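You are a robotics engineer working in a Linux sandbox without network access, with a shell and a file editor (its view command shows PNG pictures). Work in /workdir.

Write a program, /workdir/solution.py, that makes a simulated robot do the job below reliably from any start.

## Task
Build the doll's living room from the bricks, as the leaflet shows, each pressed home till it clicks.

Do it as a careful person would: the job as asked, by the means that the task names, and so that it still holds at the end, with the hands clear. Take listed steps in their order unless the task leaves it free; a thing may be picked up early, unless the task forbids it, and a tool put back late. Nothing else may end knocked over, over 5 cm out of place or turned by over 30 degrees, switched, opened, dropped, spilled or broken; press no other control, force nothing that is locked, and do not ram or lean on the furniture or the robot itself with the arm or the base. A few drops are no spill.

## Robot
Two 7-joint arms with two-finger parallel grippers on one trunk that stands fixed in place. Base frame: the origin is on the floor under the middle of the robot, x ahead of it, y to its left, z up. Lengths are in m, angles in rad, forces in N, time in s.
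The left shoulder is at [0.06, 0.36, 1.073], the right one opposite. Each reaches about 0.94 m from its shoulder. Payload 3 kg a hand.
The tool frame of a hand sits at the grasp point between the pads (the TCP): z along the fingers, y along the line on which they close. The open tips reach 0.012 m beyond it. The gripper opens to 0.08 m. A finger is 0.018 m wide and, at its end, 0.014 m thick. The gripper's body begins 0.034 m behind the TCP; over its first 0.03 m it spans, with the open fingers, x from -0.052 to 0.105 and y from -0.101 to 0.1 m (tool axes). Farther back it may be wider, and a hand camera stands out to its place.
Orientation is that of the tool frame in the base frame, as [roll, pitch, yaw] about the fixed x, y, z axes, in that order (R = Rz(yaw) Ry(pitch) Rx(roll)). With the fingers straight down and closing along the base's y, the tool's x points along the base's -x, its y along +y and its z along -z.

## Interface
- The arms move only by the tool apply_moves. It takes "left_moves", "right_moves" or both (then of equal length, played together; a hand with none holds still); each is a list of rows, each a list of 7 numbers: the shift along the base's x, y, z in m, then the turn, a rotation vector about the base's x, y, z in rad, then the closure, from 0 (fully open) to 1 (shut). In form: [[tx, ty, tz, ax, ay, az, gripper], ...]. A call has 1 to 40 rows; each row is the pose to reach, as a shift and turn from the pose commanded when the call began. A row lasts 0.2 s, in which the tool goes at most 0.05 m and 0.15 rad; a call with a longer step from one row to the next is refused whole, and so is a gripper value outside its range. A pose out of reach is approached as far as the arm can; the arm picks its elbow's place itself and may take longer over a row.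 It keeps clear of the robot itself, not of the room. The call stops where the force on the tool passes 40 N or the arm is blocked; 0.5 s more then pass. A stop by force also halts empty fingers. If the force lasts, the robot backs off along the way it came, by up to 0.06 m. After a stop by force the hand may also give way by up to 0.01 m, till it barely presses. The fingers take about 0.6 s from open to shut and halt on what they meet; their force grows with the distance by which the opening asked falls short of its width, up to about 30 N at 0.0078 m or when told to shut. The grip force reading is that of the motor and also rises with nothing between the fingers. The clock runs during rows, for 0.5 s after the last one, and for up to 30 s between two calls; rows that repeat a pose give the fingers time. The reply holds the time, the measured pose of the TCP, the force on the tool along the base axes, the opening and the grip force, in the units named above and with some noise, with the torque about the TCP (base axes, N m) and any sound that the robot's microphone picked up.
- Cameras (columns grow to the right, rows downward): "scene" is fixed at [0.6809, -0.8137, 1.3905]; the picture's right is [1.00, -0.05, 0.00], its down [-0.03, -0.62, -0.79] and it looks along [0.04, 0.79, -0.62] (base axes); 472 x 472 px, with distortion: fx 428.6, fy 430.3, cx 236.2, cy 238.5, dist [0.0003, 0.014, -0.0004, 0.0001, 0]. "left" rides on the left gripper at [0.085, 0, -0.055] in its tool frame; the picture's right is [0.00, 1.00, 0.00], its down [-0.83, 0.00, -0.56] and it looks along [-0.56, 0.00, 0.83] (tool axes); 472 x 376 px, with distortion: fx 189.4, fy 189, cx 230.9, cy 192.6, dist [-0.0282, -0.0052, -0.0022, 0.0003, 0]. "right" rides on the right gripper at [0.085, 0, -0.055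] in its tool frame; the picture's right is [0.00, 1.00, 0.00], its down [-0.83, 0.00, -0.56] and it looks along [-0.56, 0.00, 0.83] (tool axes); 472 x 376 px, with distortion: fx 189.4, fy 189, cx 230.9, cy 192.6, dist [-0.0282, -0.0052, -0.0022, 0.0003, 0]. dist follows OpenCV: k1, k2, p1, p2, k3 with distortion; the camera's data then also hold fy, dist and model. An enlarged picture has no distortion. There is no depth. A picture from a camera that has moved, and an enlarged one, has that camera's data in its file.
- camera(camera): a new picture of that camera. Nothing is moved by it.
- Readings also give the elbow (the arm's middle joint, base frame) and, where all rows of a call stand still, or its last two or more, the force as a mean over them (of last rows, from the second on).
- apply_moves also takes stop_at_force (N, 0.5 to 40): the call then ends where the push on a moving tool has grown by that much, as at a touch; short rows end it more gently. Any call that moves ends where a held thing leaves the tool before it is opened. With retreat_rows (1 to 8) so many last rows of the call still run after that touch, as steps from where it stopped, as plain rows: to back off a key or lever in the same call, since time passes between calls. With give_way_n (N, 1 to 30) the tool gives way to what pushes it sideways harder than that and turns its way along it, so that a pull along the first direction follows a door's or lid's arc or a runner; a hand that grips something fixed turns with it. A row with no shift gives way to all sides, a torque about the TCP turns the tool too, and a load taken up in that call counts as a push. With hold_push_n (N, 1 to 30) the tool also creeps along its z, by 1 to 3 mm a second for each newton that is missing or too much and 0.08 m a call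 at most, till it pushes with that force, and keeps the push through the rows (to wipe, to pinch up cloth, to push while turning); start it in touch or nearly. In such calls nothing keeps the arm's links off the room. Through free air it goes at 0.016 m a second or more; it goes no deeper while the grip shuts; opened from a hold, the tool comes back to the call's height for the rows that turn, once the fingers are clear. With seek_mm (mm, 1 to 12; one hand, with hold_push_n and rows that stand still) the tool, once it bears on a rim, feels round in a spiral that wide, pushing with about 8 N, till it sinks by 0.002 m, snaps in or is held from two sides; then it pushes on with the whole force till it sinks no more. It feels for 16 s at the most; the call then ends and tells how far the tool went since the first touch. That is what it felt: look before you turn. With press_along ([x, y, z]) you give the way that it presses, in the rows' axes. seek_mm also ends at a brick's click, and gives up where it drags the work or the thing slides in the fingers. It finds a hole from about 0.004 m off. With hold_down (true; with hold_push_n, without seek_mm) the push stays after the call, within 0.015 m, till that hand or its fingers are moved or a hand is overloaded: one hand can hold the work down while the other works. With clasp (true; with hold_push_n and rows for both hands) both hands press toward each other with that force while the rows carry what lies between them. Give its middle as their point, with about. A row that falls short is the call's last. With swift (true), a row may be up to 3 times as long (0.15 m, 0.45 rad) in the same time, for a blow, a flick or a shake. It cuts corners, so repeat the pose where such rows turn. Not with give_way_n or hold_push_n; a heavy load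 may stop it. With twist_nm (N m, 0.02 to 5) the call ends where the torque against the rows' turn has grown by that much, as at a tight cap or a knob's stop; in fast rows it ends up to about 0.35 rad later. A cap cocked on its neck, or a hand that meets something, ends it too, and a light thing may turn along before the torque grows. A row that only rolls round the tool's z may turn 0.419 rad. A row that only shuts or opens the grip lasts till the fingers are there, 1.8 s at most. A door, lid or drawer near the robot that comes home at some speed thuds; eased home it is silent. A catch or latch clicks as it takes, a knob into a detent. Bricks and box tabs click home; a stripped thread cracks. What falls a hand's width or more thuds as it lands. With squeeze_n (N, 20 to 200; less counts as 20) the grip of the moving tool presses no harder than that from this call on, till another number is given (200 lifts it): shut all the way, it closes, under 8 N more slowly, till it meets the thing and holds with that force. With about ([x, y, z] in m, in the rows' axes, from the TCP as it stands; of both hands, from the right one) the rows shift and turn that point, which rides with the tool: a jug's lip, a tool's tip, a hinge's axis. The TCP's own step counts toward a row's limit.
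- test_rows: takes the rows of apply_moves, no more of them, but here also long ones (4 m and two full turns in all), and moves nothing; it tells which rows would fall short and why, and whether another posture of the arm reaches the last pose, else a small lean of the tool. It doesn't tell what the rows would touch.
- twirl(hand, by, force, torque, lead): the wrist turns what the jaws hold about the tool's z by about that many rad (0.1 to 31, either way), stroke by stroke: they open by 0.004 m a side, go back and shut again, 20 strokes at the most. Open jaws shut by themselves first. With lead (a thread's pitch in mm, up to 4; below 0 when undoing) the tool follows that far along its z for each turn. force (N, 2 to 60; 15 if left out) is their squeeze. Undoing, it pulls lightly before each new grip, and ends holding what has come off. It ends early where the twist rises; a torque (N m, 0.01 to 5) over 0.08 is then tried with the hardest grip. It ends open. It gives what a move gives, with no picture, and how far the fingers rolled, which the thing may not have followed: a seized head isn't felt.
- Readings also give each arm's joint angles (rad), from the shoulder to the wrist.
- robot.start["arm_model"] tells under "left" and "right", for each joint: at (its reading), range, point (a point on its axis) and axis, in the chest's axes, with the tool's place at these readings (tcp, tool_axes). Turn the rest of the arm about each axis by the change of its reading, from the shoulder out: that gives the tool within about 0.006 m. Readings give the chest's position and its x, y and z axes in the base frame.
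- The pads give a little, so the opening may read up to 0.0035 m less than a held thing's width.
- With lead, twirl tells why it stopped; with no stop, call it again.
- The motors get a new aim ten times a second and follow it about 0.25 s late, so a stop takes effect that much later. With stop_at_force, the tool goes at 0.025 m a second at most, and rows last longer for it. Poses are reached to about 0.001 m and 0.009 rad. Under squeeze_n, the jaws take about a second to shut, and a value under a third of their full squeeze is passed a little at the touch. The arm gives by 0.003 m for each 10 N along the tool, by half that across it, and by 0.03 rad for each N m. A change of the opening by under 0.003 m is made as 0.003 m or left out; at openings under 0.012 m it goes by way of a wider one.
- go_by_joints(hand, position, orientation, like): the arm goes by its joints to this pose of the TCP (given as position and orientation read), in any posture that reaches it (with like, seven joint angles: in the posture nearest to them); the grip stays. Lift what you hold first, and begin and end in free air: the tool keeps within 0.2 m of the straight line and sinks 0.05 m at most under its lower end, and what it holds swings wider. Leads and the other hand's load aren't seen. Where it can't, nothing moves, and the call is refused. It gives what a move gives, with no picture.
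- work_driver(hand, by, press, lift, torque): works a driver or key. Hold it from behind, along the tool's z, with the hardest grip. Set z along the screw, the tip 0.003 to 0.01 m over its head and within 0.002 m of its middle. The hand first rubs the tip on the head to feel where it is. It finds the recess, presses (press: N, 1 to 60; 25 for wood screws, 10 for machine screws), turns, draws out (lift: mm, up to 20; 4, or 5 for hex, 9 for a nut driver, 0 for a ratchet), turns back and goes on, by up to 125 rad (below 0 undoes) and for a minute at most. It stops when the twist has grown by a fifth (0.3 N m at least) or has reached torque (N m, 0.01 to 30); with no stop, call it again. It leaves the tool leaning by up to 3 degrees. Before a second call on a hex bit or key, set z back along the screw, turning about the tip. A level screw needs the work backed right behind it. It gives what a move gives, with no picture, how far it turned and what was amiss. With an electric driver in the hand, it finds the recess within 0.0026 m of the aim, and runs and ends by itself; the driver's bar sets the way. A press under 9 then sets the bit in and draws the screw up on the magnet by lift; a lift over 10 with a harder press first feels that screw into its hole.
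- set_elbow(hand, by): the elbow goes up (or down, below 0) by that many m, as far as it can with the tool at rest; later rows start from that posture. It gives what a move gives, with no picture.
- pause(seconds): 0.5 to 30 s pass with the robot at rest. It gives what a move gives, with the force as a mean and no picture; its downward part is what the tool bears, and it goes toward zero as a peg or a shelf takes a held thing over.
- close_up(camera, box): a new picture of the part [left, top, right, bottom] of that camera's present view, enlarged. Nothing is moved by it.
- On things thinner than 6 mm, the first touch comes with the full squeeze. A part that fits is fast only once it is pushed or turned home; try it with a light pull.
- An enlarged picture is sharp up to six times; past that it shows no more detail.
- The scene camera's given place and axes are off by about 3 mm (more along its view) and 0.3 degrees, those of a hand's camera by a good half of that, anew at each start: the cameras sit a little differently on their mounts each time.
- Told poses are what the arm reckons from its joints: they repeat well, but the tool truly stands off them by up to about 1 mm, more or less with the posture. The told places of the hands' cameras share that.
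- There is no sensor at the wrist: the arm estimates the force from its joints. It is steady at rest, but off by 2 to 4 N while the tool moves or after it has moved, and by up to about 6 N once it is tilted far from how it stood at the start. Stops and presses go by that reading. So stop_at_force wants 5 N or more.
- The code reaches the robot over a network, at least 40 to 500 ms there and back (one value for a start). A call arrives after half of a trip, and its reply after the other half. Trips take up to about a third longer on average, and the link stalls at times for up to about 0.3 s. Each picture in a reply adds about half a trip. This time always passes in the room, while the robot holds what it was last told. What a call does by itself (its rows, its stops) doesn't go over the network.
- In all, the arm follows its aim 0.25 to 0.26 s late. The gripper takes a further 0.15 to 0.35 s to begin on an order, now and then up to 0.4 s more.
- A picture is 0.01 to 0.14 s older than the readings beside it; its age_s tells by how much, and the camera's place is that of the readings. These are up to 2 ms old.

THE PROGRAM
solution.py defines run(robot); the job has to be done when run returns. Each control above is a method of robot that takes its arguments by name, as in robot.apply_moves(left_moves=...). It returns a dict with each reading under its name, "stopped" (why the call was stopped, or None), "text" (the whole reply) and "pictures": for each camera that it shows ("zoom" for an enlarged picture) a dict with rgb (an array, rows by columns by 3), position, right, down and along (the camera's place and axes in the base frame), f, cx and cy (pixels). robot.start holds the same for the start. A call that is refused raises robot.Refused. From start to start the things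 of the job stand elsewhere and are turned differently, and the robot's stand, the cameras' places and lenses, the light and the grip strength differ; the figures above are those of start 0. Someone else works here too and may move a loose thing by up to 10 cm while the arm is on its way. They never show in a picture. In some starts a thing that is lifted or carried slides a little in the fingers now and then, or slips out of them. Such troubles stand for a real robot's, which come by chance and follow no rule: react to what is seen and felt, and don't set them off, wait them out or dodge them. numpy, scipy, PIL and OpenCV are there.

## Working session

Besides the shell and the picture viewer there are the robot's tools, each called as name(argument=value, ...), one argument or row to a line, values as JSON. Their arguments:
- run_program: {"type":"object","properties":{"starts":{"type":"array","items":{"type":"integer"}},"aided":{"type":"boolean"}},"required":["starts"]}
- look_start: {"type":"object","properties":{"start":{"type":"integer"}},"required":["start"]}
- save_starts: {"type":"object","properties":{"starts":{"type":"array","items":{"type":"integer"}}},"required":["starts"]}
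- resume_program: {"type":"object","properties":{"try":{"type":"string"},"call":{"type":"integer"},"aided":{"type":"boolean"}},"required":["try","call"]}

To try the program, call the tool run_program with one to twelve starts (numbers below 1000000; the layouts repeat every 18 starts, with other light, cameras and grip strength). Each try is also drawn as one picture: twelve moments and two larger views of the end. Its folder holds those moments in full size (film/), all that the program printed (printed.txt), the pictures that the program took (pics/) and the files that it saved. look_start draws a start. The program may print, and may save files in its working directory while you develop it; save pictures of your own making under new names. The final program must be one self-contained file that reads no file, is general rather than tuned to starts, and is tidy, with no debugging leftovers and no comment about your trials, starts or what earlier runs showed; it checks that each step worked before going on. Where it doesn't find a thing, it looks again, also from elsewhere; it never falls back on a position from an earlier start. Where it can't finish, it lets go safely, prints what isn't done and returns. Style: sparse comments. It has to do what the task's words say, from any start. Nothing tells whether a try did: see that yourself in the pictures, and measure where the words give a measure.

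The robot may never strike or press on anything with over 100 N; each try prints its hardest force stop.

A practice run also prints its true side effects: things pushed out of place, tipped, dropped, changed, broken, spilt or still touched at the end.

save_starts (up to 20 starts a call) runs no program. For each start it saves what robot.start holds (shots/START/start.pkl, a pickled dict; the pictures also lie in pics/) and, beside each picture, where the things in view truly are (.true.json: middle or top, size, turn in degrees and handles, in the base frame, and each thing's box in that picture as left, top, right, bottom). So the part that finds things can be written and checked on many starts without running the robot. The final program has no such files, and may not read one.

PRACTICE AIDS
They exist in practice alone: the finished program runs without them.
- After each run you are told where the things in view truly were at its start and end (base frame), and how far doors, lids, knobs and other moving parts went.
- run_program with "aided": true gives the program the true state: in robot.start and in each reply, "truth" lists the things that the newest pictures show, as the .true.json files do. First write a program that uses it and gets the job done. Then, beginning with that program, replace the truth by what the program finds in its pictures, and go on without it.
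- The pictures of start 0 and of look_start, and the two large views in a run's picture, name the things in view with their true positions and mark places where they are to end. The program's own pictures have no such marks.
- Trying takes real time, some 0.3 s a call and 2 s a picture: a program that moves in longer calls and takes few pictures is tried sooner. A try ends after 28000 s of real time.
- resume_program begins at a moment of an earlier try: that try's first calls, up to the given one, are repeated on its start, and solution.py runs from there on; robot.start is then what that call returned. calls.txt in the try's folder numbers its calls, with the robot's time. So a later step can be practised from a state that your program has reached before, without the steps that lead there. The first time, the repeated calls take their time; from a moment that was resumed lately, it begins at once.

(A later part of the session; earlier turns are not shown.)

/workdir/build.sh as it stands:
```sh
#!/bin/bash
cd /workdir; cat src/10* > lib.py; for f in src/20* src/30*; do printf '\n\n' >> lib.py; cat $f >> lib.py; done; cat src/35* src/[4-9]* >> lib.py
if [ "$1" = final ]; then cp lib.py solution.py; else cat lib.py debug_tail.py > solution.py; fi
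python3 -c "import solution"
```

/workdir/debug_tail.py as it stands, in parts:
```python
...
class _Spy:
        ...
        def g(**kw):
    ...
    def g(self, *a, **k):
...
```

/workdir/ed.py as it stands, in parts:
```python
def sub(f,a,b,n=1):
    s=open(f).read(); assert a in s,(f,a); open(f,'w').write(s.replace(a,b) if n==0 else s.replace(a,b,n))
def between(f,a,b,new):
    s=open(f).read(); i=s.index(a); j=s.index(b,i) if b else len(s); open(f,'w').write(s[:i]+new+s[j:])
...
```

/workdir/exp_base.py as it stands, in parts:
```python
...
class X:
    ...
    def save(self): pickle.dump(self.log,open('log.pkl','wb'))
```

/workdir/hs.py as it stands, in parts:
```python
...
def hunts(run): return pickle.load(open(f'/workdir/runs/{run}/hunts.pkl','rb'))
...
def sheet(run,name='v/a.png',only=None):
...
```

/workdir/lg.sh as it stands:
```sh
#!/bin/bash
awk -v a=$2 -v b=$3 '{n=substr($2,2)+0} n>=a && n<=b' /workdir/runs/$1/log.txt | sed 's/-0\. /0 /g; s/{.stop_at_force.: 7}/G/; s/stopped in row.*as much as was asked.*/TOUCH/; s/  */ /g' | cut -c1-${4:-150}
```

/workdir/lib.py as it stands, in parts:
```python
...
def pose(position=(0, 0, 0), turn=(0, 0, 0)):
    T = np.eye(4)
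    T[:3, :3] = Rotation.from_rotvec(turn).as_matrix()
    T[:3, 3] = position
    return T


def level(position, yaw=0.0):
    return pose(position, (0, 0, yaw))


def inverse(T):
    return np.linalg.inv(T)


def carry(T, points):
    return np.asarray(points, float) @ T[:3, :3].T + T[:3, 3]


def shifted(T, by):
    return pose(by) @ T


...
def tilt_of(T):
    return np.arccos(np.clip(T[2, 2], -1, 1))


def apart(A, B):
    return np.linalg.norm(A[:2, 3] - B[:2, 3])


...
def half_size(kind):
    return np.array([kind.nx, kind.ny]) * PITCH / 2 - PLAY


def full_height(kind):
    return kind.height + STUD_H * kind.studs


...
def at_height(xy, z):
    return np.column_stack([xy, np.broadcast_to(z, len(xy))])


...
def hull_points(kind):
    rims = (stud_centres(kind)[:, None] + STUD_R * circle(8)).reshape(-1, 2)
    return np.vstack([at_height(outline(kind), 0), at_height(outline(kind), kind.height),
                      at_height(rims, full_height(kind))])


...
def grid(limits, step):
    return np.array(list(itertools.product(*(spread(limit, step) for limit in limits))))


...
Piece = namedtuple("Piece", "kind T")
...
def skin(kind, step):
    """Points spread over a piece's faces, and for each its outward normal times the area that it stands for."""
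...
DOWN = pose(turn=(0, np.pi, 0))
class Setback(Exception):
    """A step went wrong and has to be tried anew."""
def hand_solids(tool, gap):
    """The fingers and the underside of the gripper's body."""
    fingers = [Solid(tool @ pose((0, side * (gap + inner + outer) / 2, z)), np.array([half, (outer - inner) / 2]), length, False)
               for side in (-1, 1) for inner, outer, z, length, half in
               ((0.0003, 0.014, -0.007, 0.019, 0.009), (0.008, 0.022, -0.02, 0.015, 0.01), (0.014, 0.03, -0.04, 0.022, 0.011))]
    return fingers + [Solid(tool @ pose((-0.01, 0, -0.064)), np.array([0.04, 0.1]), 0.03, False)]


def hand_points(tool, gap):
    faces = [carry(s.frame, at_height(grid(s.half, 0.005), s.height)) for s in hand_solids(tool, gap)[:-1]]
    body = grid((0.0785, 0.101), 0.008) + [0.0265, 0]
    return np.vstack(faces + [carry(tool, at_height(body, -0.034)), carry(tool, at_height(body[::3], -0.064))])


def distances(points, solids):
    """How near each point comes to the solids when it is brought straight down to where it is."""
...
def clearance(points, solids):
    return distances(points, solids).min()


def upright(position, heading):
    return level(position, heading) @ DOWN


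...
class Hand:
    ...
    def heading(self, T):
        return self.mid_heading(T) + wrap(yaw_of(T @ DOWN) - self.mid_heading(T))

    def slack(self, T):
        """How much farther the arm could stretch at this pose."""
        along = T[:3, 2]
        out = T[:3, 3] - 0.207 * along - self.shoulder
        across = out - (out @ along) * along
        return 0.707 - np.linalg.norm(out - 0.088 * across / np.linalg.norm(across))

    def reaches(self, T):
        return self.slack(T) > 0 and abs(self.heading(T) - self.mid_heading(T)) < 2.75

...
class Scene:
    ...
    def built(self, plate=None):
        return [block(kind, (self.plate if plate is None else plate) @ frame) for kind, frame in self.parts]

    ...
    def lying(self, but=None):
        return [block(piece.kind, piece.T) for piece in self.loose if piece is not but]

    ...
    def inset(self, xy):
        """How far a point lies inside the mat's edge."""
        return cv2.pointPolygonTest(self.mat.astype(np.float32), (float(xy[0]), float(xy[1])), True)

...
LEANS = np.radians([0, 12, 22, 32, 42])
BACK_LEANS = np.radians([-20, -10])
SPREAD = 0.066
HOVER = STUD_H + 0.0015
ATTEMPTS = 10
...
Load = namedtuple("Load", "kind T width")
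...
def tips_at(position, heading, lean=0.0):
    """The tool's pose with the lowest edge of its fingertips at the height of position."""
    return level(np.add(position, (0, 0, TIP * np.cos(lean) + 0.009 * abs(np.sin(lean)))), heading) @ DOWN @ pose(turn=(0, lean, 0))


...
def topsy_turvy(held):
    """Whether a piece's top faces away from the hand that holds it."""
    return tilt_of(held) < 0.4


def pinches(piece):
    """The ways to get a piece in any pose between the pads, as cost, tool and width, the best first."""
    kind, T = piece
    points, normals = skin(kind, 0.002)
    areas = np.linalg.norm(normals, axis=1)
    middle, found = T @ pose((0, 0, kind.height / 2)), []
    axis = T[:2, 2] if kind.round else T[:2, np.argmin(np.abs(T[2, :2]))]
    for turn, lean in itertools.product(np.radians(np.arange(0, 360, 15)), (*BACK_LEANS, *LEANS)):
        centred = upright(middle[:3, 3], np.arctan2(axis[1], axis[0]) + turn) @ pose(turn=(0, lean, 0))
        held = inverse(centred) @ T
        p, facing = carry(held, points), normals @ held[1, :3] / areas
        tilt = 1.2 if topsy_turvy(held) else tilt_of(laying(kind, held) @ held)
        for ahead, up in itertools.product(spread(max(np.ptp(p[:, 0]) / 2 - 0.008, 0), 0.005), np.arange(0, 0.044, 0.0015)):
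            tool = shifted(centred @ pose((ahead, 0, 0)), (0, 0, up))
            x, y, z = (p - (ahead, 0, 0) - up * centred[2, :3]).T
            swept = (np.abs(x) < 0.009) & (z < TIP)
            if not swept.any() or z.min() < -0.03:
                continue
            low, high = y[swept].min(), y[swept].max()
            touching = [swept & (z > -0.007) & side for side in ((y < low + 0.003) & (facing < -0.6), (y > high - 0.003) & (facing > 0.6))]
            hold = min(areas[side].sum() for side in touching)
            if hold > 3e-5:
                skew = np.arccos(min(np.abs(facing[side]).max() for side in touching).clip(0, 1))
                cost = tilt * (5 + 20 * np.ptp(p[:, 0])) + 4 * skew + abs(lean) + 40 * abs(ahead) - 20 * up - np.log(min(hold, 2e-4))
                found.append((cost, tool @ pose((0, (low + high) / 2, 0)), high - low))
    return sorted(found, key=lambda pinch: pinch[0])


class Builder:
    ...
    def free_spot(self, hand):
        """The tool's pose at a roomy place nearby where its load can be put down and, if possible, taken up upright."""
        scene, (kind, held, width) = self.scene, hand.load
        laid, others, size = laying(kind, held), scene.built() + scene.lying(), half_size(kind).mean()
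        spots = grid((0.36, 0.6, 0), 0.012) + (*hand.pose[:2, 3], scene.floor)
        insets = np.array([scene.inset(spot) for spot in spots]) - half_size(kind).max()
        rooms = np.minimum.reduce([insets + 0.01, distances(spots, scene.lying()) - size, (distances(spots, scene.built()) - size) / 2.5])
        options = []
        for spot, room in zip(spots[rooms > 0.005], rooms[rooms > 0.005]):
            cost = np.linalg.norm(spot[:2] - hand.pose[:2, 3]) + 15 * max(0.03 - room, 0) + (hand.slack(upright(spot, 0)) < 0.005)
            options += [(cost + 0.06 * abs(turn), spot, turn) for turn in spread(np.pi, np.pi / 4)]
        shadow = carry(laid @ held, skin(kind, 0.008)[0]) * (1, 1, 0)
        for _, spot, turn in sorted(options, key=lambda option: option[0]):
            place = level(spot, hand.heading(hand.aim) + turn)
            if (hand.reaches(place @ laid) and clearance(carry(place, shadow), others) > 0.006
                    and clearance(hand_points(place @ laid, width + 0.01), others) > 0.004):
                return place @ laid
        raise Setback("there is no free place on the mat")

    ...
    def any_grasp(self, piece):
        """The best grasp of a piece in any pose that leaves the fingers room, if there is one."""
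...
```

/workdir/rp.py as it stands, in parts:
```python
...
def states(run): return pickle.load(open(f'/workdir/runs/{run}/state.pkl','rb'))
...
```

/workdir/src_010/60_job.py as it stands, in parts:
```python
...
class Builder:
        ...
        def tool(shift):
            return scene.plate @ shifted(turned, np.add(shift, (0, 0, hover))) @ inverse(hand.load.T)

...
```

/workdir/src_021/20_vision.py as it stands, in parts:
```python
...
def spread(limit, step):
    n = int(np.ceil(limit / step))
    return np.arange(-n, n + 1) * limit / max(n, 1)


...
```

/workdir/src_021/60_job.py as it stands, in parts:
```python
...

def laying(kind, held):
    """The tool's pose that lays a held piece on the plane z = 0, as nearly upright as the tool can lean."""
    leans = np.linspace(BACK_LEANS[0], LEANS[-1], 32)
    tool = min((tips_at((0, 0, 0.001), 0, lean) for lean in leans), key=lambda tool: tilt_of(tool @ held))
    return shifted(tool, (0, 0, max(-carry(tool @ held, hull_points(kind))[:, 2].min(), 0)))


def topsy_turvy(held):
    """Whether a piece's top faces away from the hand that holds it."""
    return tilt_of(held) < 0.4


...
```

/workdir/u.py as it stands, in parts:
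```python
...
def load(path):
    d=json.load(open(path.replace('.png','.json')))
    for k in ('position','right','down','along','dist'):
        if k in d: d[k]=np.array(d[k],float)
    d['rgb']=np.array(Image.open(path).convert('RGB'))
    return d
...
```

```bash
cd /workdir && python3 hs.py 021_start404 021_start408 021_start411 021_start400 | cut -c1-1500
```

```text
021_start404
#92 2 red 2x3 brick  path | #103 [747 -151 744 /1 z -0.6 s0.97 w1.09 t 6
#160 4 red 2x3 brick  path | #171 [747 178 743 /0 z -1.1 s0.96 w1.09 t 5
#256 7 white tile  any | #267 [684 -70 749 /23 z 5.0 s0.93 w1.26 t 2 G(None) <<clear_away what is in the way can't be gripped #267>> | #276 [682 -71 751 /20 z 6.3 s0.90 w1.26 t 3 G(None) | #285 [684 -70 750 /19 z 5.4 s0.91 w1.26 t 3 G(None) | #294 [683 -71 751 /23 z 6.6 s0.92 w1.28 t 3 G(None) | #303 [684 -70 749 /18 z 5.0 s0.91 w1.27 t 2 G(None) | #312 [683 -71 751 /18 z 6.1 s0.92 w1.26 t 3 G(None) | #321 [684 -70 750 /19 z 5.1 s0.91 w1.27 t 3 G(None) | #330 [683 -71 750 /15 z 5.5 s0.92 w1.29 t 2 G(None) | #339 [684 -70 750 /17 z 5.5 s0.89 w1.26 t 3 G(None)
021_start408
#73 1 red 2x3 brick  tilt | #87 [809 -210 785 /90 z 39.2 s0.91 w0.36 t 6 G(right 10.57 0.048 0.062 -32 -20) | #108 [788 -325 745 /0 z -0.3 s0.96 w1.09 t 5
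#184 4 red 2x3 brick  path | #195 [744 205 745 /1 z -0.5 s0.98 w1.08 t 6
#285 7 white tile  path | #296 [744 -73 745 /3 z -0.8 s0.93 w1.33 t 2
#337 8 blue tile  path | #348 [707 106 774 /14 z 28.3 s0.98 w1.28 t 4 G(left 10.58 0.032 0.040 5 22) <<retrieve the fingers met something on the way #352>> | #362 [709 105 774 /14 z 28.2 s0.97 w1.29 t 2 G(left 10.53 0.032 0.040 4 22) | #377 [710 104 774 /15 z 28.6 s0.92 w1.30 t 3 G(left 11.20 0.032 0.040 4 22) | #392 [710 104 774 /15 z 28.4 s0.94 w1.29 t 3 G(None) <<clear_away what is in the way can't be gripped #392>> | #401 [710 105 773 /15 z 27.3 s0.95 w1.28 t 2 G(None) | #410 [710 105 774 /15 z 29.0 s0.96 w1.29 t 3 G(None) | #419 [710 105 773 /15 z 27.4 s0.97 w1.28 t 2 G(left 10.69 0.032 0.040 4 22) | #433 [711 105 774 /14 z 28.4 s0.94 w1.29 t 4 G(left 10.67 0.032 0.040 4 22) | #448 [713 104 774 /15 z 28.3 s0.96 w1.28 t 3 G(None)
021_start411
 <<slide_plate the base plate has moved #17>>
#226 7 white tile  path | #237 [758 -169 744 /2 z -1.0 s0.79 w1.38 t 4
#275 8 blue tile  path | #287 [678 125 751 /179 z 5.3 s0.98 w1.36 t 2 G(right 15.55 0.032 0.046 95 -0) | #322 [720 211 744 /1 z -1.1 s1.00 w1.30 t 4
#392 10 red 1x4 brick  seat | #403 [756 -34 753 /89 z 7.5 s0.87 w1.07 t 3 G(right 14.11 0.064 0.072 197 -0) | #425 [781 -195 753 /89 z 7.4 s0.80 w1.11 t 6 G(right 11.37 0.064 0.078 196 -10) | #446 [795 -204 752 /88 z 6.7 s0.80 w1.11 t 5 G(right 11.96 0.064 0.078 196 -0) | #467 [798 -209 753 /88 z 8.1 s0.75 w1.11 t 6 G(right 14.09 0.064 0.078 43 -0) | #487 [799 -207 750 /73 z 5.1 s0.77 w1.06 t 6 G(right 12.77 0.064 0.078 43 -0) <<pick the red 1x4 brick is not seen plainly #533>> | #542 [805 -206 752 /76 z 6.4 s0.76 w1.07 t 3 G(right 13.05 0.066 0.074 208 -0) | #563 [812 -205 753 /89 z 7.9 s0.76 w1.11 t 4 G(right 13.98 0.066 0.080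 205 -0) | #584 [822 -203 752 /79 z 7.2 s0.76 w1.08 t 5 G(right 13.25 0.066 0.074 211 -0) | #605 [822 -208 751 /77 z 5.6 s0.74 w1.07 t 4 G(right 13.15 0.064 0.078 42 -0) | #625 [813 -204 751 /75 z 5.9 s0.75 w1.07 t 4 G(right 12.85 0.064 0.078 43 -0) | #660 [818 -202 751 /90 z 6.1 s0.74 w1.12 t 5 G(right 14.31 0.064 0.078 44 -0) | #680 [816 -213 752 /73 z 6.5 s0.75 w1.04 t 5 G(right 12.75 0.067 0.075 209 -0) | #700 [827 -205 753 /90 z 7.3 s0.75 w1.11 t 4 G(right 15.04 0.066 0.074 202 -0) | #721 [824 -205 752 /90 z 7.2 s0.78 w1.11 t 7 G(right 14.41 0.064 0.078 35 -0) | #741 [812 -205 751 /86 z 5.8 s0.72 w1.12 t 6 G(right 14.03 0.064 0.078 36 -0) | #779 [820 -232 754 /98 z 8.6 s0.73 w1.01 t 5 G(right 12.39 0.064 0.078 -99 -10) | #802 [835 -263 754 /90 z 8.5 s0.83 w1.02 t 6 G(right 12.38 0.064 0.078 -100 -0) | #825 [826 -278 752 /90 z 7.2 s0.83 w1.04 t 7 G
021_start400
#180 5 red 2x3 brick  path | #191 [801 -180 746 /1 z -1.2 s0.96 w1.07 t 8
#220 6 white tile  any | #231 [731 28 777 /2 z 29.7 s0.93 w1.31 t 2 G(left 8.53 0.032 0.046 -119 -0) | #254 [768 272 744 /0 z -3.0 s0.62 w1.21 t 2
#291 7 white tile  path | #302 [746 -123 746 /1 z -1.1 s0.92 w1.34 t 3
#349 8 blue tile  seat | #360 [714 -33 778 /7 z 31.3 s0.95 w1.31 t 4 G(right 8.60 0.032 0.046 84 -0) | #381 [754 -190 746 /4 z -1.1 s0.99 w1.36 t 4
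#419 9 blue tile  seat | #430 [724 56 776 /4 z 29.0 s0.91 w1.31 t 2 G(left 9.13 0.032 0.046 -97 -0) | #450 [750 259 747 /2 z -0.4 s0.99 w1.31 t 5
#548 12 red 2x3 brick  path | #559 [758 149 747 /0 z -0.4 s0.93 w1.08 t 4
#591 13 red 2x3 brick  tilt | #605 [774 -175 770 /180 z 22.6 s0.99 w1.14 t 4 G(right 14.38 0.048 0.062 136 -0) | #638 [696 217 746 /0 z -0.8 s0.93 w1.11 t 5
#676 14 brown 2x2 brick  seat | #687 [688 -87 756 /3 z 9.3 s0.90 w0.39 t 3 G(left 7.70 0.032 0.046 -98 -0) | #708 [698 194 745 /0 z -1.8 s0.92 w0.60 t 3
#786 16 white 2x2 brick  missed click
#1134 17 orange 2x6 plate  path | #1145 [696 -57 769 /51 z 21.7 s0.93 w1.05 t 18 G(right 17.12 0.009 0.023 68 -0) <<retrieve the grip on the orange 2x6 plate missed #1151>> | #1161 [694 -56 768 /48 z 21.0 s0.91 w1.12 t 9 G(right 17.04 0.009 0.023 67 -0) | #1181 [699 -198 762 /90 z 15.0 s0.91 w0.76 t 12 G(right 18.25 0.027 0.041 112 -10) | #1197 [687 -214 762 /90 z 15.4 s0.91 w0.76 t 13 G(right 18.22 0.011 0.025 128 -0) | #1217 [695 -225 762 /90 z 15.1 s0.90 w0.74 t 9 G(right 18.21 0.026 0.040 -98 -0) | #1235 [692 -215 762 /90 z 14.9 s0.95 w0.76 t 11 G(right 18.24 0.011 0.025 97 -0) | #1255 [705 -238 763 /90 z 16.2 s0.91 w0.68 t 12 G(right 18.28 0.011 0.025 112 -0) | #1275 [704 -237 763 /90 z 15.7 s0.94 w0.74 t 12 G(right 18.20 0.026 0.040 157 -0) | #1292 [710 -243 762 /90 z 15.6 s0.85 w0.62 t 12 G(right 18.21 0.026 0.040 202 -0) | #1309 [719 -243 763 /90 z 15.9 s0.87 w0.62 t 12 G(right 18.25 0.011 0.025 7 -0) | #1329 [696 -231 761 /90 z 14.5 s0.81 w0.66 t 11 G(right 18.26 0.011 0.025 -54 -0) | #1350 [681 -215 761 /90 z 14.4 s0.90 w0.75 t 10 G(right 18.23 0.011 0.025 141 -0) | #1370 [721 -240 762 /90 z 15.2 s0.87 w0.73 t 11 G(right 18.20 0.026 0.040 187 -0) | #1387 [727 -243 763 /90 z 16.1 s0.88 w0.49 t 12 G(right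 18.23 0.011 0.025 202 -0) | #1408 [726 -244 763 /90 z 15.6 s0.87 w0.60 t 9 G(right 18.24 0.011 0.025 6 -0) | #1428 [722 -245 762 /90 z 14.7 s0.86 w0.73 t 12 G(right 18.21 0.026 0.040 185 -0) | #1444 [732 -248 763 /90 z 15.8 s0.94 w0.50 t 11 G(right 18.26 0.011 0.025 
```

```bash
cd /workdir && python3 - <<'E'
from hs import *
a=sheet('021_start404',only=[267]); b=sheet('021_start408',only=[348])
im=np.vstack(a+b); im=cv2.resize(im,None,fx=1.6,fy=1.6,interpolation=cv2.INTER_CUBIC)
from PIL import Image; Image.fromarray(im).save('v/a.png')
for run,c in (('021_start404',267),('021_start408',348)):
    h=[h for h in hunts(run) if h['calls'][-1]==c][0]; sc=at(run,h['calls'][0])[0]
    print(six(inverse(sc.plate)@h['found'][0])); print((carry(inverse(sc.plate)@h['found'][0],hull_points(KIND[h['kind']]))*1000).round(1)); print(six(sc.plate))
E
./lg.sh 021_start408 348 353 200; grep -n "40 N\|stopped" runs/021_start400/log.txt runs/021_start411/log.txt | grep -v asked | cut -c1-330
```

```text
[  0.34 -97.29   5.95  23.07   1.21   1.39]
[[  15.8  -82.3   11.9]
 [ -15.8  -83.2   12.4]
 [ -15.1 -112.3    0. ]
 [  16.4 -111.4   -0.5]
 [  16.   -84.8   17.8]
 [ -15.6  -85.7   18.3]
 [ -15.  -114.8    5.9]
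 [  16.6 -113.9    5.4]]
[692.06  26.08 744.05   0.03   0.    -4.82]
[  15.72   63.69   28.26   18.89   11.45 -174.7 ]
[[ 1.6 47.2 22.9]
 [32.4 48.9 29.8]
 [29.8 80.2 33.6]
 [-1.  78.5 26.8]
 [ 0.3 46.3 29.1]
 [31.1 48.  36. ]
 [28.5 79.3 39.8]
 [-2.3 77.6 33. ]]
[691.13  42.67 745.86   0.09  -0.01  -0.15]
 692.5 #348 close_up {'camera': 'left', 'box': [108, 70, 354, 266]} 
 692.5 #348 fit track_plate base plate [0.49 -0.28 0.10 | 0.01 -0.09 0.04] 0.86
 692.5 #348 misfit 0.0000
 692.5 #348 hunt [707.02 106.28 774.22 | 18.94 11.57 -174.85] tilt 14 z 28.3 score 0.98 worth 1.28 t 4
 692.5 #348 locate => [707.02 106.28 774.22 | 18.94 11.57 -174.85]
 692.5 #348 any_grasp => left cost 10.58 w 0.032 gap 0.040 heading 5 lean 22 held [-8.86 0.22 2.61 | 165.11 -0.87 51.50]
 715.4 #349 mv l 6 [-13.5 9.5 -34.6] [-0.9 22. 4.5] -> [0.6996, 0.1069, 0.8419] F [1.5, 0.4, 1.2] o 0.0399 0.0 
 715.4 #350 close_up {'camera': 'left', 'box': [113, 136, 348, 323]} 
 715.4 #350 fit see_shift blue tile [0.39 0.01 0.04 | -0.19 0.07 0.17] 0.99
 715.4 #350 see_shift => [0.4 0. 0. ]
 717.5 #351 mv l 4 [ 0.6 -0.3 -24.2] [0 0. 0.] -> [0.7006, 0.1066, 0.8174] F [2.8, 0.9, 1.4] o 0.0399 0.1 
 720.1 #352 mv l 10 [ -0.4 0 -37.4] [0 0. 0.] -> [0.7008, 0.1064, 0.7885] F [3.2, 2.3, 2.1] o 0.0399 0.1 G ["TOUCH
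 720.1 #352 SETBACK in retrieve the fingers met something on the way
 720.1 #352 recover 
 721.9 #353 mv l 5 [ 0. 0. 53.5] [ 0. 0 0.] -> [0.7007, 0.1062, 0.8426] F [2.7, 0.1, 1.8] o 0.0399 0.0 
runs/021_start400/log.txt:1863:1605.8 #824   mv r 5 [-0.9 -0.5 -5.1] [ 0. -0. -0.] -> [0.7125, -0.0256, 0.788] F [0.2, 0.3, 4.4] o 0.01 0.7  ['stopped in row 5 (right hand): the force on the tool passed its limit at 40 N (the readings are from after the stop); the commanded pose is now the measured one']
runs/021_start400/log.txt:2426:2235.5 #1150   mv r 3 [0. 0. 0.] [-0.  0.  0.] -> [0.691, -0.0548, 0.7971] F [1.5, 0.6, 1.7] o 0.0 27.9  ['stopped in row 1 (right hand): the force on the tool passed its limit at 40 N (the readings are from after the stop); the commanded pose is now the measured one']
runs/021_start411/log.txt:846: 693.9 #342   mv l 3 [0. 0. 0.] [-0.  0. -0.] -> [0.715, -0.0602, 0.788] F [-0.1, -1.2, 0.6] o 0.0307 35.7 {'seek_mm': 2.5, 'hold_push_n': 18, 'press_along': [0, 0, -1]} ['stopped in row 3 (left hand): the force on the tool passed its limit at 40 N (the readings are from after the stop); the command
```

View /workdir/v/a.png

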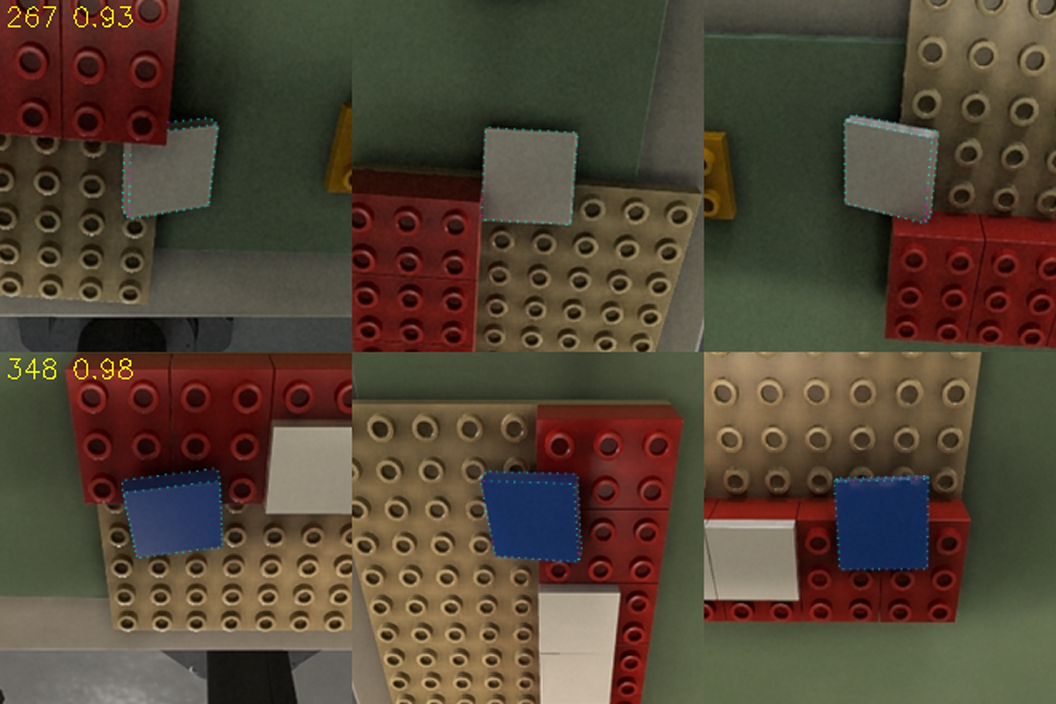

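```bash
cd /workdir && cat ed.py && python3 - <<'E'
from ed import *
sub(H,'''    faces = [carry(s.frame, at_height(grid(s.half, 0.005), s.height)) for s in hand_solids(tool, gap)[:-1]]
    body = grid((0.0785, 0.101), 0.008) + [0.0265, 0]
    return np.vstack(faces + [''','''    fingers = [carry(s.frame, at_height(grid(s.half, 0.005), share * s.height))
               for s in hand_solids(tool, gap)[:-1] for share in (0.4, 0.7, 1)]
    body = grid((0.0785, 0.101), 0.008) + [0.0265, 0]
    return np.vstack(fingers + [''')
between(J,'def laying(kind, held):','def topsy_turvy','''def laying(held):
    """The turn of the tool in which a held piece stands as nearly upright as the room over the mat allows."""
    roll, lean = SLANTS.T
    up = np.column_stack([np.cos(roll) * np.sin(lean), np.sin(roll), -np.cos(roll) * np.cos(lean)])
    roll, lean = SLANTS[np.argmin(np.arccos(np.clip(up @ held[:3, 2], -1, 1)) + 0.6 * np.abs(roll) + 0.02 * np.abs(lean))]
    return pose(turn=(roll, 0, 0)) @ DOWN @ pose(turn=(0, lean, 0))


''')
E
grep -n "def laying" -A12 src/60_job.py; grep -n "def grid" -B1 -A12 src/*.py
```

```text
def sub(f,a,b,n=1):
    s=open(f).read(); assert a in s,(f,a); open(f,'w').write(s.replace(a,b) if n==0 else s.replace(a,b,n))
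def between(f,a,b,new):
    s=open(f).read(); i=s.index(a); j=s.index(b,i) if b else len(s); open(f,'w').write(s[:i]+new+s[j:])
G='src/10_geometry.py'; V='src/20_vision.py'; C='src/30_colour.py'; H='src/40_hand.py'; S='src/50_scene.py'; J='src/60_job.py'; D='debug_tail.py'
35:def laying(held):
36-    """The turn of the tool in which a held piece stands as nearly upright as the room over the mat allows."""
37-    roll, lean = SLANTS.T
38-    up = np.column_stack([np.cos(roll) * np.sin(lean), np.sin(roll), -np.cos(roll) * np.cos(lean)])
39-    roll, lean = SLANTS[np.argmin(np.arccos(np.clip(up @ held[:3, 2], -1, 1)) + 0.6 * np.abs(roll) + 0.02 * np.abs(lean))]
40-    return pose(turn=(roll, 0, 0)) @ DOWN @ pose(turn=(0, lean, 0))
41-
42-
43-def topsy_turvy(held):
44-    """Whether a piece's top faces away from the hand that holds it."""
45-    return tilt_of(held) < 0.4
46-
47-
src/20_vision.py-219-
src/20_vision.py:220:def grid(limits, step):
src/20_vision.py-221-    return np.array(list(itertools.product(*(spread(limit, step) for limit in limits))))
src/20_vision.py-222-
src/20_vision.py-223-
src/20_vision.py-224-def fit(view, parts, guess, sigma, shift=(0, 0, 0), yaw=0.0, roll=0.0, cover=(), prior=None):
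src/20_vision.py-225-    """Pose of the parts near guess and the share of their edges found; shift, yaw and roll bound the search."""
src/20_vision.py-226-    edges = Edges(view, parts, guess, cover)
src/20_vision.py-227-    if len(edges.points) < 12:
src/20_vision.py-228-        return guess, 0.0
src/20_vision.py-229-    step = 2 * view.pixel_size(guess[:3, 3])
src/20_vision.py-230-    swing = step / np.sqrt((edges.points ** 2).sum(1).mean())
src/20_vision.py-231-    turns = [pose(turn=(r, 0, y)) for r in spread(roll, swing) for y in spread(yaw, swing)]
src/20_vision.py-232-    found = []
```

```bash
cd /workdir && python3 - <<'E'
from ed import *
between(J,'def laying(held):','def topsy_turvy','''def laying(held):
    """The turn of the tool in which a held piece stands as nearly upright as the room over the mat allows."""
    return min(SLANTS, key=lambda tool: tilt_of(tool @ held) + 0.6 * abs(tool[2, 1]) + 0.02 * abs(tool[2, 0]))


''')
sub(J,'''SPREAD = 0.066
''','''SLANTS = [pose(turn=(roll, 0, 0)) @ DOWN @ pose(turn=(0, lean, 0))
          for roll in (0, -0.35, 0.35) for lean in np.linspace(BACK_LEANS[0], LEANS[-1], 32)]
SPREAD = 0.066
''')
sub(J,'''    areas = np.linalg.norm(normals, axis=1)
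''','''    points[normals[:, 2] > 0, 2] = full_height(kind)
    areas = np.linalg.norm(normals, axis=1)
''')
sub(J,'laying(kind, held) @ held','laying(held) @ held')
sub(J,'spread(max(np.ptp(p[:, 0]) / 2 - 0.008, 0), 0.005)','spread(np.ptp(p[:, 0]) / 2, 0.004)')
sub(J,'+ 4 * skew +','+ 8 * skew +')
between(J,'        laid, others, size = laying(kind, held)','        raise Setback("there is no free place','''        laid, others, size = laying(held), scene.built() + scene.lying(), half_size(kind).mean()
        points = np.vstack([carry(laid @ held, hull_points(kind)), hand_points(laid, width + 0.01) - (0, 0, 0.001)])
        laid = shifted(laid, (0, 0, -points[:, 2].min()))
        leans = (BACK_LEANS[0], LEANS[-1]) if tilt_of(laid @ held) > 0.3 else (0,)
        next_grips = [tips_at((0, 0, 0), 0, lean) for lean in leans]
        spots = grid((0.36, 0.6, 0), 0.012) + (*hand.pose[:2, 3], scene.floor)
        insets = np.array([scene.inset(spot) for spot in spots]) - half_size(kind).max()
        rooms = np.minimum.reduce([insets + 0.01, distances(spots, scene.lying()) - size, (distances(spots, scene.built()) - size) / 2.5])
        options = []
        for turn in spread(np.pi, np.pi / 4):
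            facing = level((0, 0, 0), hand.heading(hand.aim) + turn)
            for spot, room in zip(spots[rooms > 0.005], rooms[rooms > 0.005]):
                place = shifted(facing, spot)
                cramped = any(hand.slack(place @ grip) < 0.008 for grip in next_grips)
                options.append((apart(place, hand.pose) + 15 * max(0.03 - room, 0) + 0.06 * abs(turn) + cramped, place))
        shadow = carry(laid @ held, skin(kind, 0.008)[0]) * (1, 1, 0)
        for _, place in sorted(options, key=lambda option: option[0]):
            if (hand.reaches(place @ laid) and clearance(carry(place, shadow), others) > 0.006
                    and clearance(hand_points(place @ laid, width + 0.01), others) > 0.004):
                return place @ laid
''')
sub(J,'where its load can be put down and, if possible, taken up upright.','where its load can be put down and, if possible, taken up well.')
E
sed -i 's/^INJECT = .*/INJECT = 0.8/' debug_tail.py; ./build.sh; grep -n "def spread" -A4 src/20_vision.py
cat > t21.py <<'E'
from hs import *
import types,glob,sys,time
st=pickle.load(open('shots/0/start.pkl','rb'))
R=types.SimpleNamespace(start=st)
tot=none=0
for run in sys.argv[1:]:
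    run=run.split('/')[-1]
    last=None
    for h in hunts(run):
        T,score,worth=h['found']; kind=KIND[h['kind']]
        if score<0.45 or worth<0.1: continue
        s=[s for s in states(run) if s['call']==h['calls'][0]][0]
        if tilt_of(T)<0.1 and T[2,3]<s['floor']+0.004: continue
        if last is not None and last[0]==kind and apart(last[1],T)<0.05 and abs(tilt_of(T)-tilt_of(last[1]))<0.4: last=(kind,T); continue
        last=(kind,T)
        b=Builder(R); sc=b.scene; sc.floor=s['floor']; sc.plate=s['plate']; sc.mat=s['mat']; sc.parts=SEATS[:s['n']]; sc.loose=[Piece(KIND[p[0]],p[1]) for p in s['loose']]
        b.active=b.hands[s['hand']=='right']
        t=time.time(); g=b.any_grasp(Piece(kind,T)); t=time.time()-t; tot+=1
        msg='%s #%d %s tilt %.0f z %.0f: '%(run,h['calls'][-1],kind.name,np.degrees(tilt_of(T)),(T[2,3]-sc.floor)*1000)
        if g is None: none+=1; print(msg,'NONE'); continue
        held=inverse(g.tool)@T; hd=g.hand; hd.load=Load(kind,held,g.width); hd.pose=hd.aim=g.tool
        t2=time.time(); fs=b.free_spot(hd) if not topsy_turvy(held) else None; t2=time.time()-t2
        print(msg,'%s c%.1f w%.3f gap%.3f lean %.0f ahead %.0f'%(hd.name,g.cost,g.width,g.gap,np.degrees(np.arcsin(g.tool[2,0])),carry(held,(0,0,kind.height/2))[0]*1000),'-> flip' if fs is None else '-> %s h%.0f lean %.0f roll %.0f tilt %.0f'%((fs[:3,3]*1000).round(),np.degrees(hd.heading(fs)),np.degrees(np.arcsin(fs[2,0])),np.degrees(np.arcsin(fs[2,1])),np.degrees(tilt_of(fs@held))),'%.0fs %.0fs'%(t,t2),flush=True)
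print(tot,none)
E
(timeout 560 python3 t21.py runs/021_start40[0-5] > v/o1.txt 2>&1 &  timeout 560 python3 t21.py runs/021_start40[6-9] runs/021_start41* > v/o2.txt 2>&1; wait); cat v/o1.txt v/o2.txt | sed 's/021_start//'
```

```text
215:def spread(limit, step):
216-    n = int(np.ceil(limit / step))
217-    return np.arange(-n, n + 1) * limit / max(n, 1)
218-
219-
400 #231 white tile tilt 2 z 30:  left c8.6 w0.032 gap0.046 lean -0 ahead -0 -> [767. 197. 762.] h-119 lean -2 roll 0 tilt 1 4s 0s
400 #360 blue tile tilt 7 z 31:  right c8.7 w0.032 gap0.046 lean -0 ahead -4 -> [ 750. -182.  761.] h84 lean 6 roll 0 tilt 1 3s 0s
400 #430 blue tile tilt 4 z 29:  left c9.3 w0.032 gap0.046 lean -0 ahead 0 -> [749. 260. 762.] h-97 lean -2 roll 0 tilt 3 7s 0s
400 #605 red 2x3 brick tilt 180 z 23:  right c14.4 w0.048 gap0.062 lean -0 ahead 0 -> flip 5s 0s
400 #687 brown 2x2 brick tilt 3 z 9:  left c7.7 w0.032 gap0.046 lean -0 ahead -0 -> [689. 188. 768.] h-98 lean -4 roll 0 tilt 1 4s 0s
400 #1145 orange 2x6 plate tilt 51 z 22:  right c17.4 w0.013 gap0.027 lean -0 ahead -4 -> [ 704. -204.  778.] h68 lean 4 roll -20 tilt 30 8s 0s
400 #1181 orange 2x6 plate tilt 90 z 15:  right c16.0 w0.011 gap0.025 lean -0 ahead -0 -> [ 704. -201.  780.] h67 lean -0 roll -20 tilt 70 8s 0s
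401 #59 red 2x3 brick tilt 1 z 9:  right c7.7 w0.048 gap0.062 lean -0 ahead 0 -> [ 811. -158.  769.] h89 lean -0 roll 0 tilt 1 6s 0s
401 #302 white tile tilt 177 z 7:  right c16.6 w0.032 gap0.046 lean -10 ahead 2 -> flip 4s 0s
401 #336 white tile tilt 6 z -1:  left c9.4 w0.032 gap0.046 lean -0 ahead 0 -> [734. 220. 764.] h-79 lean 6 roll 0 tilt 2 4s 0s
401 #406 blue tile tilt 179 z 16:  left c16.1 w0.032 gap0.046 lean -10 ahead -6 -> flip 12s 0s
401 #558 red 1x4 brick tilt 7 z 30:  left c8.0 w0.064 gap0.078 lean -0 ahead 0 -> [699. 208. 766.] h2 lean -6 roll 0 tilt 2 5s 0s
401 #817 white 2x2 brick tilt 1 z 11:  left c7.8 w0.032 gap0.046 lean -0 ahead 0 -> [681. 169. 769.] h1 lean -2 roll 0 tilt 1 4s 0s
401 #879 orange 2x6 plate tilt 1 z 30:  left c8.2 w0.032 gap0.046 lean -0 ahead -0 -> [712. 236. 761.] h-90 lean -0 roll 0 tilt 1 8s 0s
401 #946 green round brick tilt 36 z 27:  left c9.0 w0.032 gap0.040 lean -0 ahead 4 -> [729. 160. 768.] h-196 lean 36 roll 0 tilt 0 6s 0s
402 #159 red 2x3 brick tilt 1 z 23:  left c7.7 w0.032 gap0.046 lean -0 ahead 0 -> [726. 314. 768.] h-68 lean -0 roll 0 tilt 1 5s 0s
402 #251 red 2x3 brick tilt 180 z 21:  right c14.4 w0.048 gap0.062 lean -0 ahead -0 -> flip 6s 0s
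402 #324 white tile tilt 178 z 5:  right c16.2 w0.032 gap0.046 lean -0 ahead -0 -> flip 6s 0s
402 #525 red 1x4 brick tilt 87 z 7:  left c10.9 w0.064 gap0.078 lean -20 ahead 0 -> [734. 279. 767.] h62 lean 42 roll 0 tilt 25 5s 1s
402 #588 red 1x4 brick tilt 90 z 7:  left c11.6 w0.064 gap0.078 lean -10 ahead 2 -> [690. 296. 765.] h-161 lean 42 roll 0 tilt 38 5s 0s
402 #609 red 1x4 brick tilt 86 z 7:  left c12.1 w0.064 gap0.078 lean -10 ahead 5 -> [788. 301. 763.] h-116 lean 42 roll 0 tilt 34 5s 0s
402 #1230 white 2x2 brick tilt 180 z 23:  right c14.4 w0.032 gap0.046 lean -0 ahead 0 -> flip 4s 0s
402 #1323 white 2x2 brick tilt 179 z 33:  right c14.4 w0.032 gap0.046 lean -0 ahead -0 -> flip 4s 0s
402 #1442 green round brick tilt 8 z 47:  left c7.7 w0.032 gap0.046 lean -0 ahead -0 -> [734. 144. 768.] h-181 lean 8 roll 0 tilt 0 4s 0s
402 #1501 pink round plate tilt 19 z 47:  right c8.8 w0.032 gap0.046 lean -0 ahead -0 -> [ 683. -240.  763.] h48 lean -20 roll 0 tilt 1 4s 0s
403 #145 red 2x3 brick tilt 21 z 5:  left c7.7 w0.048 gap0.062 lean -0 ahead -0 -> [766. 251. 763.] h-116 lean 22 roll 0 tilt 1 5s 0s
403 #354 blue tile tilt 3 z 29:  left c8.6 w0.032 gap0.046 lean -0 ahead -0 -> [759. 328. 758.] h88 lean 2 roll 0 tilt 1 3s 0s
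403 #431 red 1x4 brick tilt 89 z 8:  left c12.9 w0.064 gap0.072 lean -0 ahead -4 -> [717. 224. 764.] h-169 lean 42 roll 0 tilt 47 5s 0s
403 #452 red 1x4 brick tilt 88 z 7:  left c11.7 w0.064 gap0.078 lean -20 ahead 9 -> [716. 226. 759.] h-168 lean 42 roll 0 tilt 26 5s 0s
403 #626 red 2x3 brick tilt 0 z 10:  right c7.6 w0.032 gap0.046 lean -0 ahead 0 -> [ 781. -264.  764.] h46 lean -0 roll 0 tilt 0 6s 0s
403 #696 brown 2x2 brick tilt 1 z 10:  right c7.8 w0.032 gap0.046 lean -0 ahead 0 -> [ 769. -210.  764.] h-17 lean -0 roll 0 tilt 1 5s 0s
403 #869 green round brick tilt 89 z 15:  left c12.1 w0.032 gap0.046 lean -0 ahead 0 -> [758. 275. 769.] h-203 lean 42 roll 0 tilt 47 4s 0s
404 #267 white tile tilt 23 z 5:  right c9.8 w0.032 gap0.046 lean -0 ahead -12 -> [ 756. -168.  761.] h87 lean 24 roll 0 tilt 1 5s 0s
405 #67 red 2x3 brick tilt 0 z 7:  left c7.6 w0.032 gap0.046 lean -0 ahead -0 -> [832. 288. 767.] h-202 lean -0 roll 0 tilt 0 6s 0s
405 #154 red 2x3 brick tilt 178 z 23:  right c14.5 w0.048 gap0.062 lean -0 ahead 0 -> flip 5s 0s
405 #322 white tile tilt 0 z 30:  right c8.4 w0.032 gap0.046 lean -0 ahead 0 -> [ 766. -202.  761.] h21 lean -0 roll 0 tilt 0 4s 0s
405 #396 blue tile tilt 8 z 31:  left c8.8 w0.032 gap0.046 lean -0 ahead 0 -> [756. 222. 761.] h-93 lean -8 roll 0 tilt 2 3s 0s
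405 #417 blue tile tilt 6 z 1:  left c9.6 w0.032 gap0.046 lean -0 ahead 0 -> [756. 221. 762.] h-3 lean -6 roll 0 tilt 4 3s 0s
405 #981 green round brick tilt 180 z 20:  right c14.4 w0.032 gap0.046 lean -0 ahead -0 -> flip 4s 0s
39 0
406 #194 white tile tilt 177 z 5:  right c16.4 w0.032 gap0.046 lean -0 ahead -0 -> flip 6s 0s
406 #274 white tile tilt 6 z -0:  right c10.3 w0.032 gap0.040 lean -0 ahead -0 -> [ 817. -357.  759.] h-93 lean -6 roll 0 tilt 3 6s 0s
406 #314 white tile tilt 179 z 5:  NONE
406 #406 blue tile tilt 47 z 19:  left c11.4 w0.034 gap0.042 lean -0 ahead -6 -> [724. 283. 758.] h47 lean 42 roll 0 tilt 8 7s 0s
406 #558 red 1x4 brick tilt 9 z 29:  left c7.8 w0.064 gap0.078 lean -0 ahead -0 -> [692. 211. 761.] h-2 lean 8 roll 0 tilt 1 5s 0s
406 #869 red 2x3 brick tilt 180 z 22:  left c14.4 w0.048 gap0.062 lean -0 ahead -0 -> flip 5s 0s
406 #1099 pink round plate tilt 1 z 32:  NONE
407 #358 red 1x4 brick tilt 89 z 8:  left c13.3 w0.064 gap0.078 lean -0 ahead -0 -> [715. 228. 769.] h-203 lean 42 roll 0 tilt 47 5s 0s
407 #551 red 1x4 brick tilt 89 z 7:  left c11.4 w0.064 gap0.078 lean -10 ahead 2 -> [779. 379. 762.] h-135 lean 42 roll 0 tilt 37 5s 0s
407 #741 red 2x3 brick tilt 14 z 12:  left c8.6 w0.049 gap0.063 lean -0 ahead 0 -> [708. 235. 765.] h-177 lean -12 roll 0 tilt 4 5s 0s
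407 #814 red 2x3 brick tilt 180 z 22:  right c14.4 w0.048 gap0.062 lean -0 ahead 0 -> flip 5s 0s
407 #918 white 2x2 brick tilt 180 z 23:  right c14.4 w0.032 gap0.046 lean -0 ahead 0 -> flip 4s 0s
407 #1027 orange 2x6 plate tilt 1 z 29:  right c8.6 w0.032 gap0.046 lean -0 ahead 0 -> [ 712. -166.  759.] h86 lean -0 roll 0 tilt 1 8s 0s
407 #1092 green round brick tilt 3 z 28:  left c7.8 w0.032 gap0.046 lean -0 ahead 0 -> [ 672. -116.  765.] h-72 lean 2 roll 0 tilt 1 4s 0s
407 #1155 pink round plate tilt 59 z 20:  right c13.3 w0.032 gap0.040 lean -0 ahead 6 -> [ 762. -159.  760.] h106 lean 42 roll 0 tilt 21 28s 0s
408 #87 red 2x3 brick tilt 90 z 39:  right c10.6 w0.048 gap0.062 lean -20 ahead 5 -> [ 790. -337.  769.] h-77 lean 42 roll 0 tilt 28 5s 0s
408 #348 blue tile tilt 14 z 28:  left c11.1 w0.032 gap0.040 lean -0 ahead -12 -> [694. 225. 761.] h5 lean 12 roll 0 tilt 7 9s 0s
409 #84 red 2x3 brick tilt 12 z 6:  right c9.5 w0.033 gap0.047 lean -0 ahead 0 -> [ 824. -207.  772.] h-36 lean -10 roll 0 tilt 7 6s 0s
409 #224 red 2x3 brick tilt 0 z 30:  right c7.6 w0.048 gap0.062 lean -0 ahead 0 -> [ 744. -199.  772.] h151 lean -0 roll 0 tilt 0 5s 0s
409 #470 blue tile tilt 1 z 30:  right c8.5 w0.032 gap0.046 lean -0 ahead 0 -> [ 814. -168.  766.] h131 lean -0 roll 0 tilt 1 4s 0s
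409 #546 red 1x4 brick tilt 90 z 8:  left c11.3 w0.064 gap0.078 lean 42 ahead -6 -> [744. 249. 768.] h54 lean -20 roll 0 tilt 28 5s 0s
409 #628 red 1x4 brick tilt 94 z 7:  left c12.1 w0.064 gap0.078 lean -20 ahead 10 -> [699. 230. 768.] h89 lean 42 roll 0 tilt 32 6s 0s
409 #691 red 2x3 brick tilt 38 z 22:  right c7.7 w0.032 gap0.046 lean -0 ahead 0 -> [ 743. -231.  771.] h-92 lean 38 roll 0 tilt 1 5s 0s
410 #198 red 2x3 brick tilt 1 z 10:  right c7.7 w0.048 gap0.062 lean -0 ahead 0 -> [ 729. -307.  767.] h93 lean -0 roll 0 tilt 1 6s 0s
410 #260 white tile tilt 5 z 30:  right c8.8 w0.032 gap0.046 lean -0 ahead -0 -> [ 795. -137.  761.] h87 lean 4 roll 0 tilt 1 4s 0s
410 #442 red 1x4 brick tilt 89 z 8:  left c16.7 w0.023 gap0.037 lean -10 ahead -1 -> [717. 220. 778.] h-78 lean -0 roll -20 tilt 69 8s 0s
410 #505 red 1x4 brick tilt 89 z 8:  left c11.2 w0.064 gap0.078 lean -20 ahead 1 -> [727. 218. 767.] h-85 lean 42 roll 0 tilt 27 4s 0s
410 #896 brown 2x2 brick tilt 0 z 49:  right c7.7 w0.032 gap0.046 lean -0 ahead 0 -> [ 769. -136.  767.] h219 lean -0 roll 0 tilt 0 4s 0s
410 #954 white 2x2 brick tilt 90 z 16:  right c14.4 w0.023 gap0.037 lean -0 ahead -0 -> [ 754. -184.  782.] h112 lean -0 roll 20 tilt 70 16s 0s
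410 #990 white 2x2 brick tilt 89 z 15:  right c10.6 w0.032 gap0.046 lean -20 ahead 5 -> [ 759. -134.  769.] h-82 lean 42 roll 0 tilt 27 4s 0s
410 #1063 white 2x2 brick tilt 1 z 11:  left c7.7 w0.032 gap0.046 lean -0 ahead 0 -> [700. 253. 767.] h-3 lean -0 roll 0 tilt 1 4s 0s
410 #1127 orange 2x6 plate tilt 0 z 29:  right c8.3 w0.032 gap0.046 lean -0 ahead 4 -> [ 714. -144.  759.] h88 lean -0 roll 0 tilt 0 8s 0s
411 #287 blue tile tilt 179 z 5:  right c15.6 w0.032 gap0.046 lean -0 ahead -0 -> flip 5s 0s
411 #403 red 1x4 brick tilt 89 z 7:  right c12.9 w0.064 gap0.072 lean -0 ahead -4 -> [ 793. -199.  766.] h107 lean 42 roll 0 tilt 47 5s 0s
411 #425 red 1x4 brick tilt 89 z 7:  right c11.4 w0.064 gap0.078 lean -10 ahead 2 -> [ 791. -205.  764.] h106 lean 42 roll 0 tilt 37 5s 0s
35 2
```

```bash
cd /workdir && python3 hs.py 021_start406 | cut -c1-600; python3 - <<'E'
from hs import *
a=sheet('021_start406',only=[314,1099])
im=np.vstack(a); im=cv2.resize(im,None,fx=1.5,fy=1.5,interpolation=cv2.INTER_CUBIC)
from PIL import Image; Image.fromarray(im).save('v/a.png')
for run,c in (('021_start406',314),('021_start406',1099)):
    h=[h for h in hunts(run) if h['calls'][-1]==c][0]; sc=at(run,h['calls'][0])[0]
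    print(six(inverse(sc.plate)@h['found'][0]), six(sc.plate))
E
```

```text
021_start406
#183 6 white tile  any | #194 [708 -148 747 /177 z 5.0 s0.99 w1.28 t 3 G(right 16.27 0.032 0.046 86 -0) | #226 [729 231 741 /5 z -1.0 s0.90 w1.29 t 3 <<pick the white tile is not seen plainly #263>> | #274 [816 -357 742 /6 z -0.3 s0.93 w1.27 t 3 G(right 10.03 0.032 0.040 -93 -0) | #295 [816 -370 742 /3 z 0.1 s0.94 w1.31 t 2
#303 7 white tile  any | #314 [781 -30 747 /179 z 4.7 s0.97 w1.23 t 2 G(None) <<clear_away what is in the way can't be gripped #314>> | #323 [780 -29 748 /180 z 6.5 s0.97 w1.23 t 2 G(right 15.92 0.032 0.046 191 -0) | #357 [733 235 740 /4 z -2.1 s0.76 w1.16 t 2
#395 8 blue tile  any | #406 [696 79 760 /47 z 18.6 s0.94 w1.02 t 5 G(left 10.54 0.034 0.042 2 -0) | #427 [728 285 742 /0 z 0.3 s0.85 w1.11 t 3
#469 9 blue tile  path | #480 [778 163 741 /2 z -0.6 s0.96 w1.29 t 4 G(left 9.70 0.032 0.040 -19 -0) | #501 [765 235 741 /2 z -1.3 s0.95 w1.27 t 3
#547 10 red 1x4 brick  seat | #558 [729 -40 771 /9 z 29.3 s0.92 w0.33 t 6 G(left 7.75 0.064 0.078 -2 -0) | #578 [690 211 742 /0 z -0.3 s0.95 w0.98 t 3
#858 12 red 2x3 brick  path | #869 [704 115 764 /180 z 22.3 s1.00 w1.05 t 10 G(left 14.38 0.048 0.062 75 -0) | #901 [757 -197 742 /1 z 0.0 s0.96 w1.07 t 11
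#1087 19 pink round plate  path | #1099 [710 -51 774 /1 z 32.3 s0.94 w1.25 t 5 G(right 10.10 0.032 0.040 174 42) | #1120 [709 -244 741 /0 z -0.6 s0.93 w1.23 t 6
[101.62 -16.45   5.81 -20.55 178.77   1.65] [680.07 -10.3  741.16   0.01  -0.03  -1.91]
[-20.08 -15.99  32.09   1.22   0.16  -2.48] [729.79 -34.47 742.59   0.03  -0.01   2.9 ]
```

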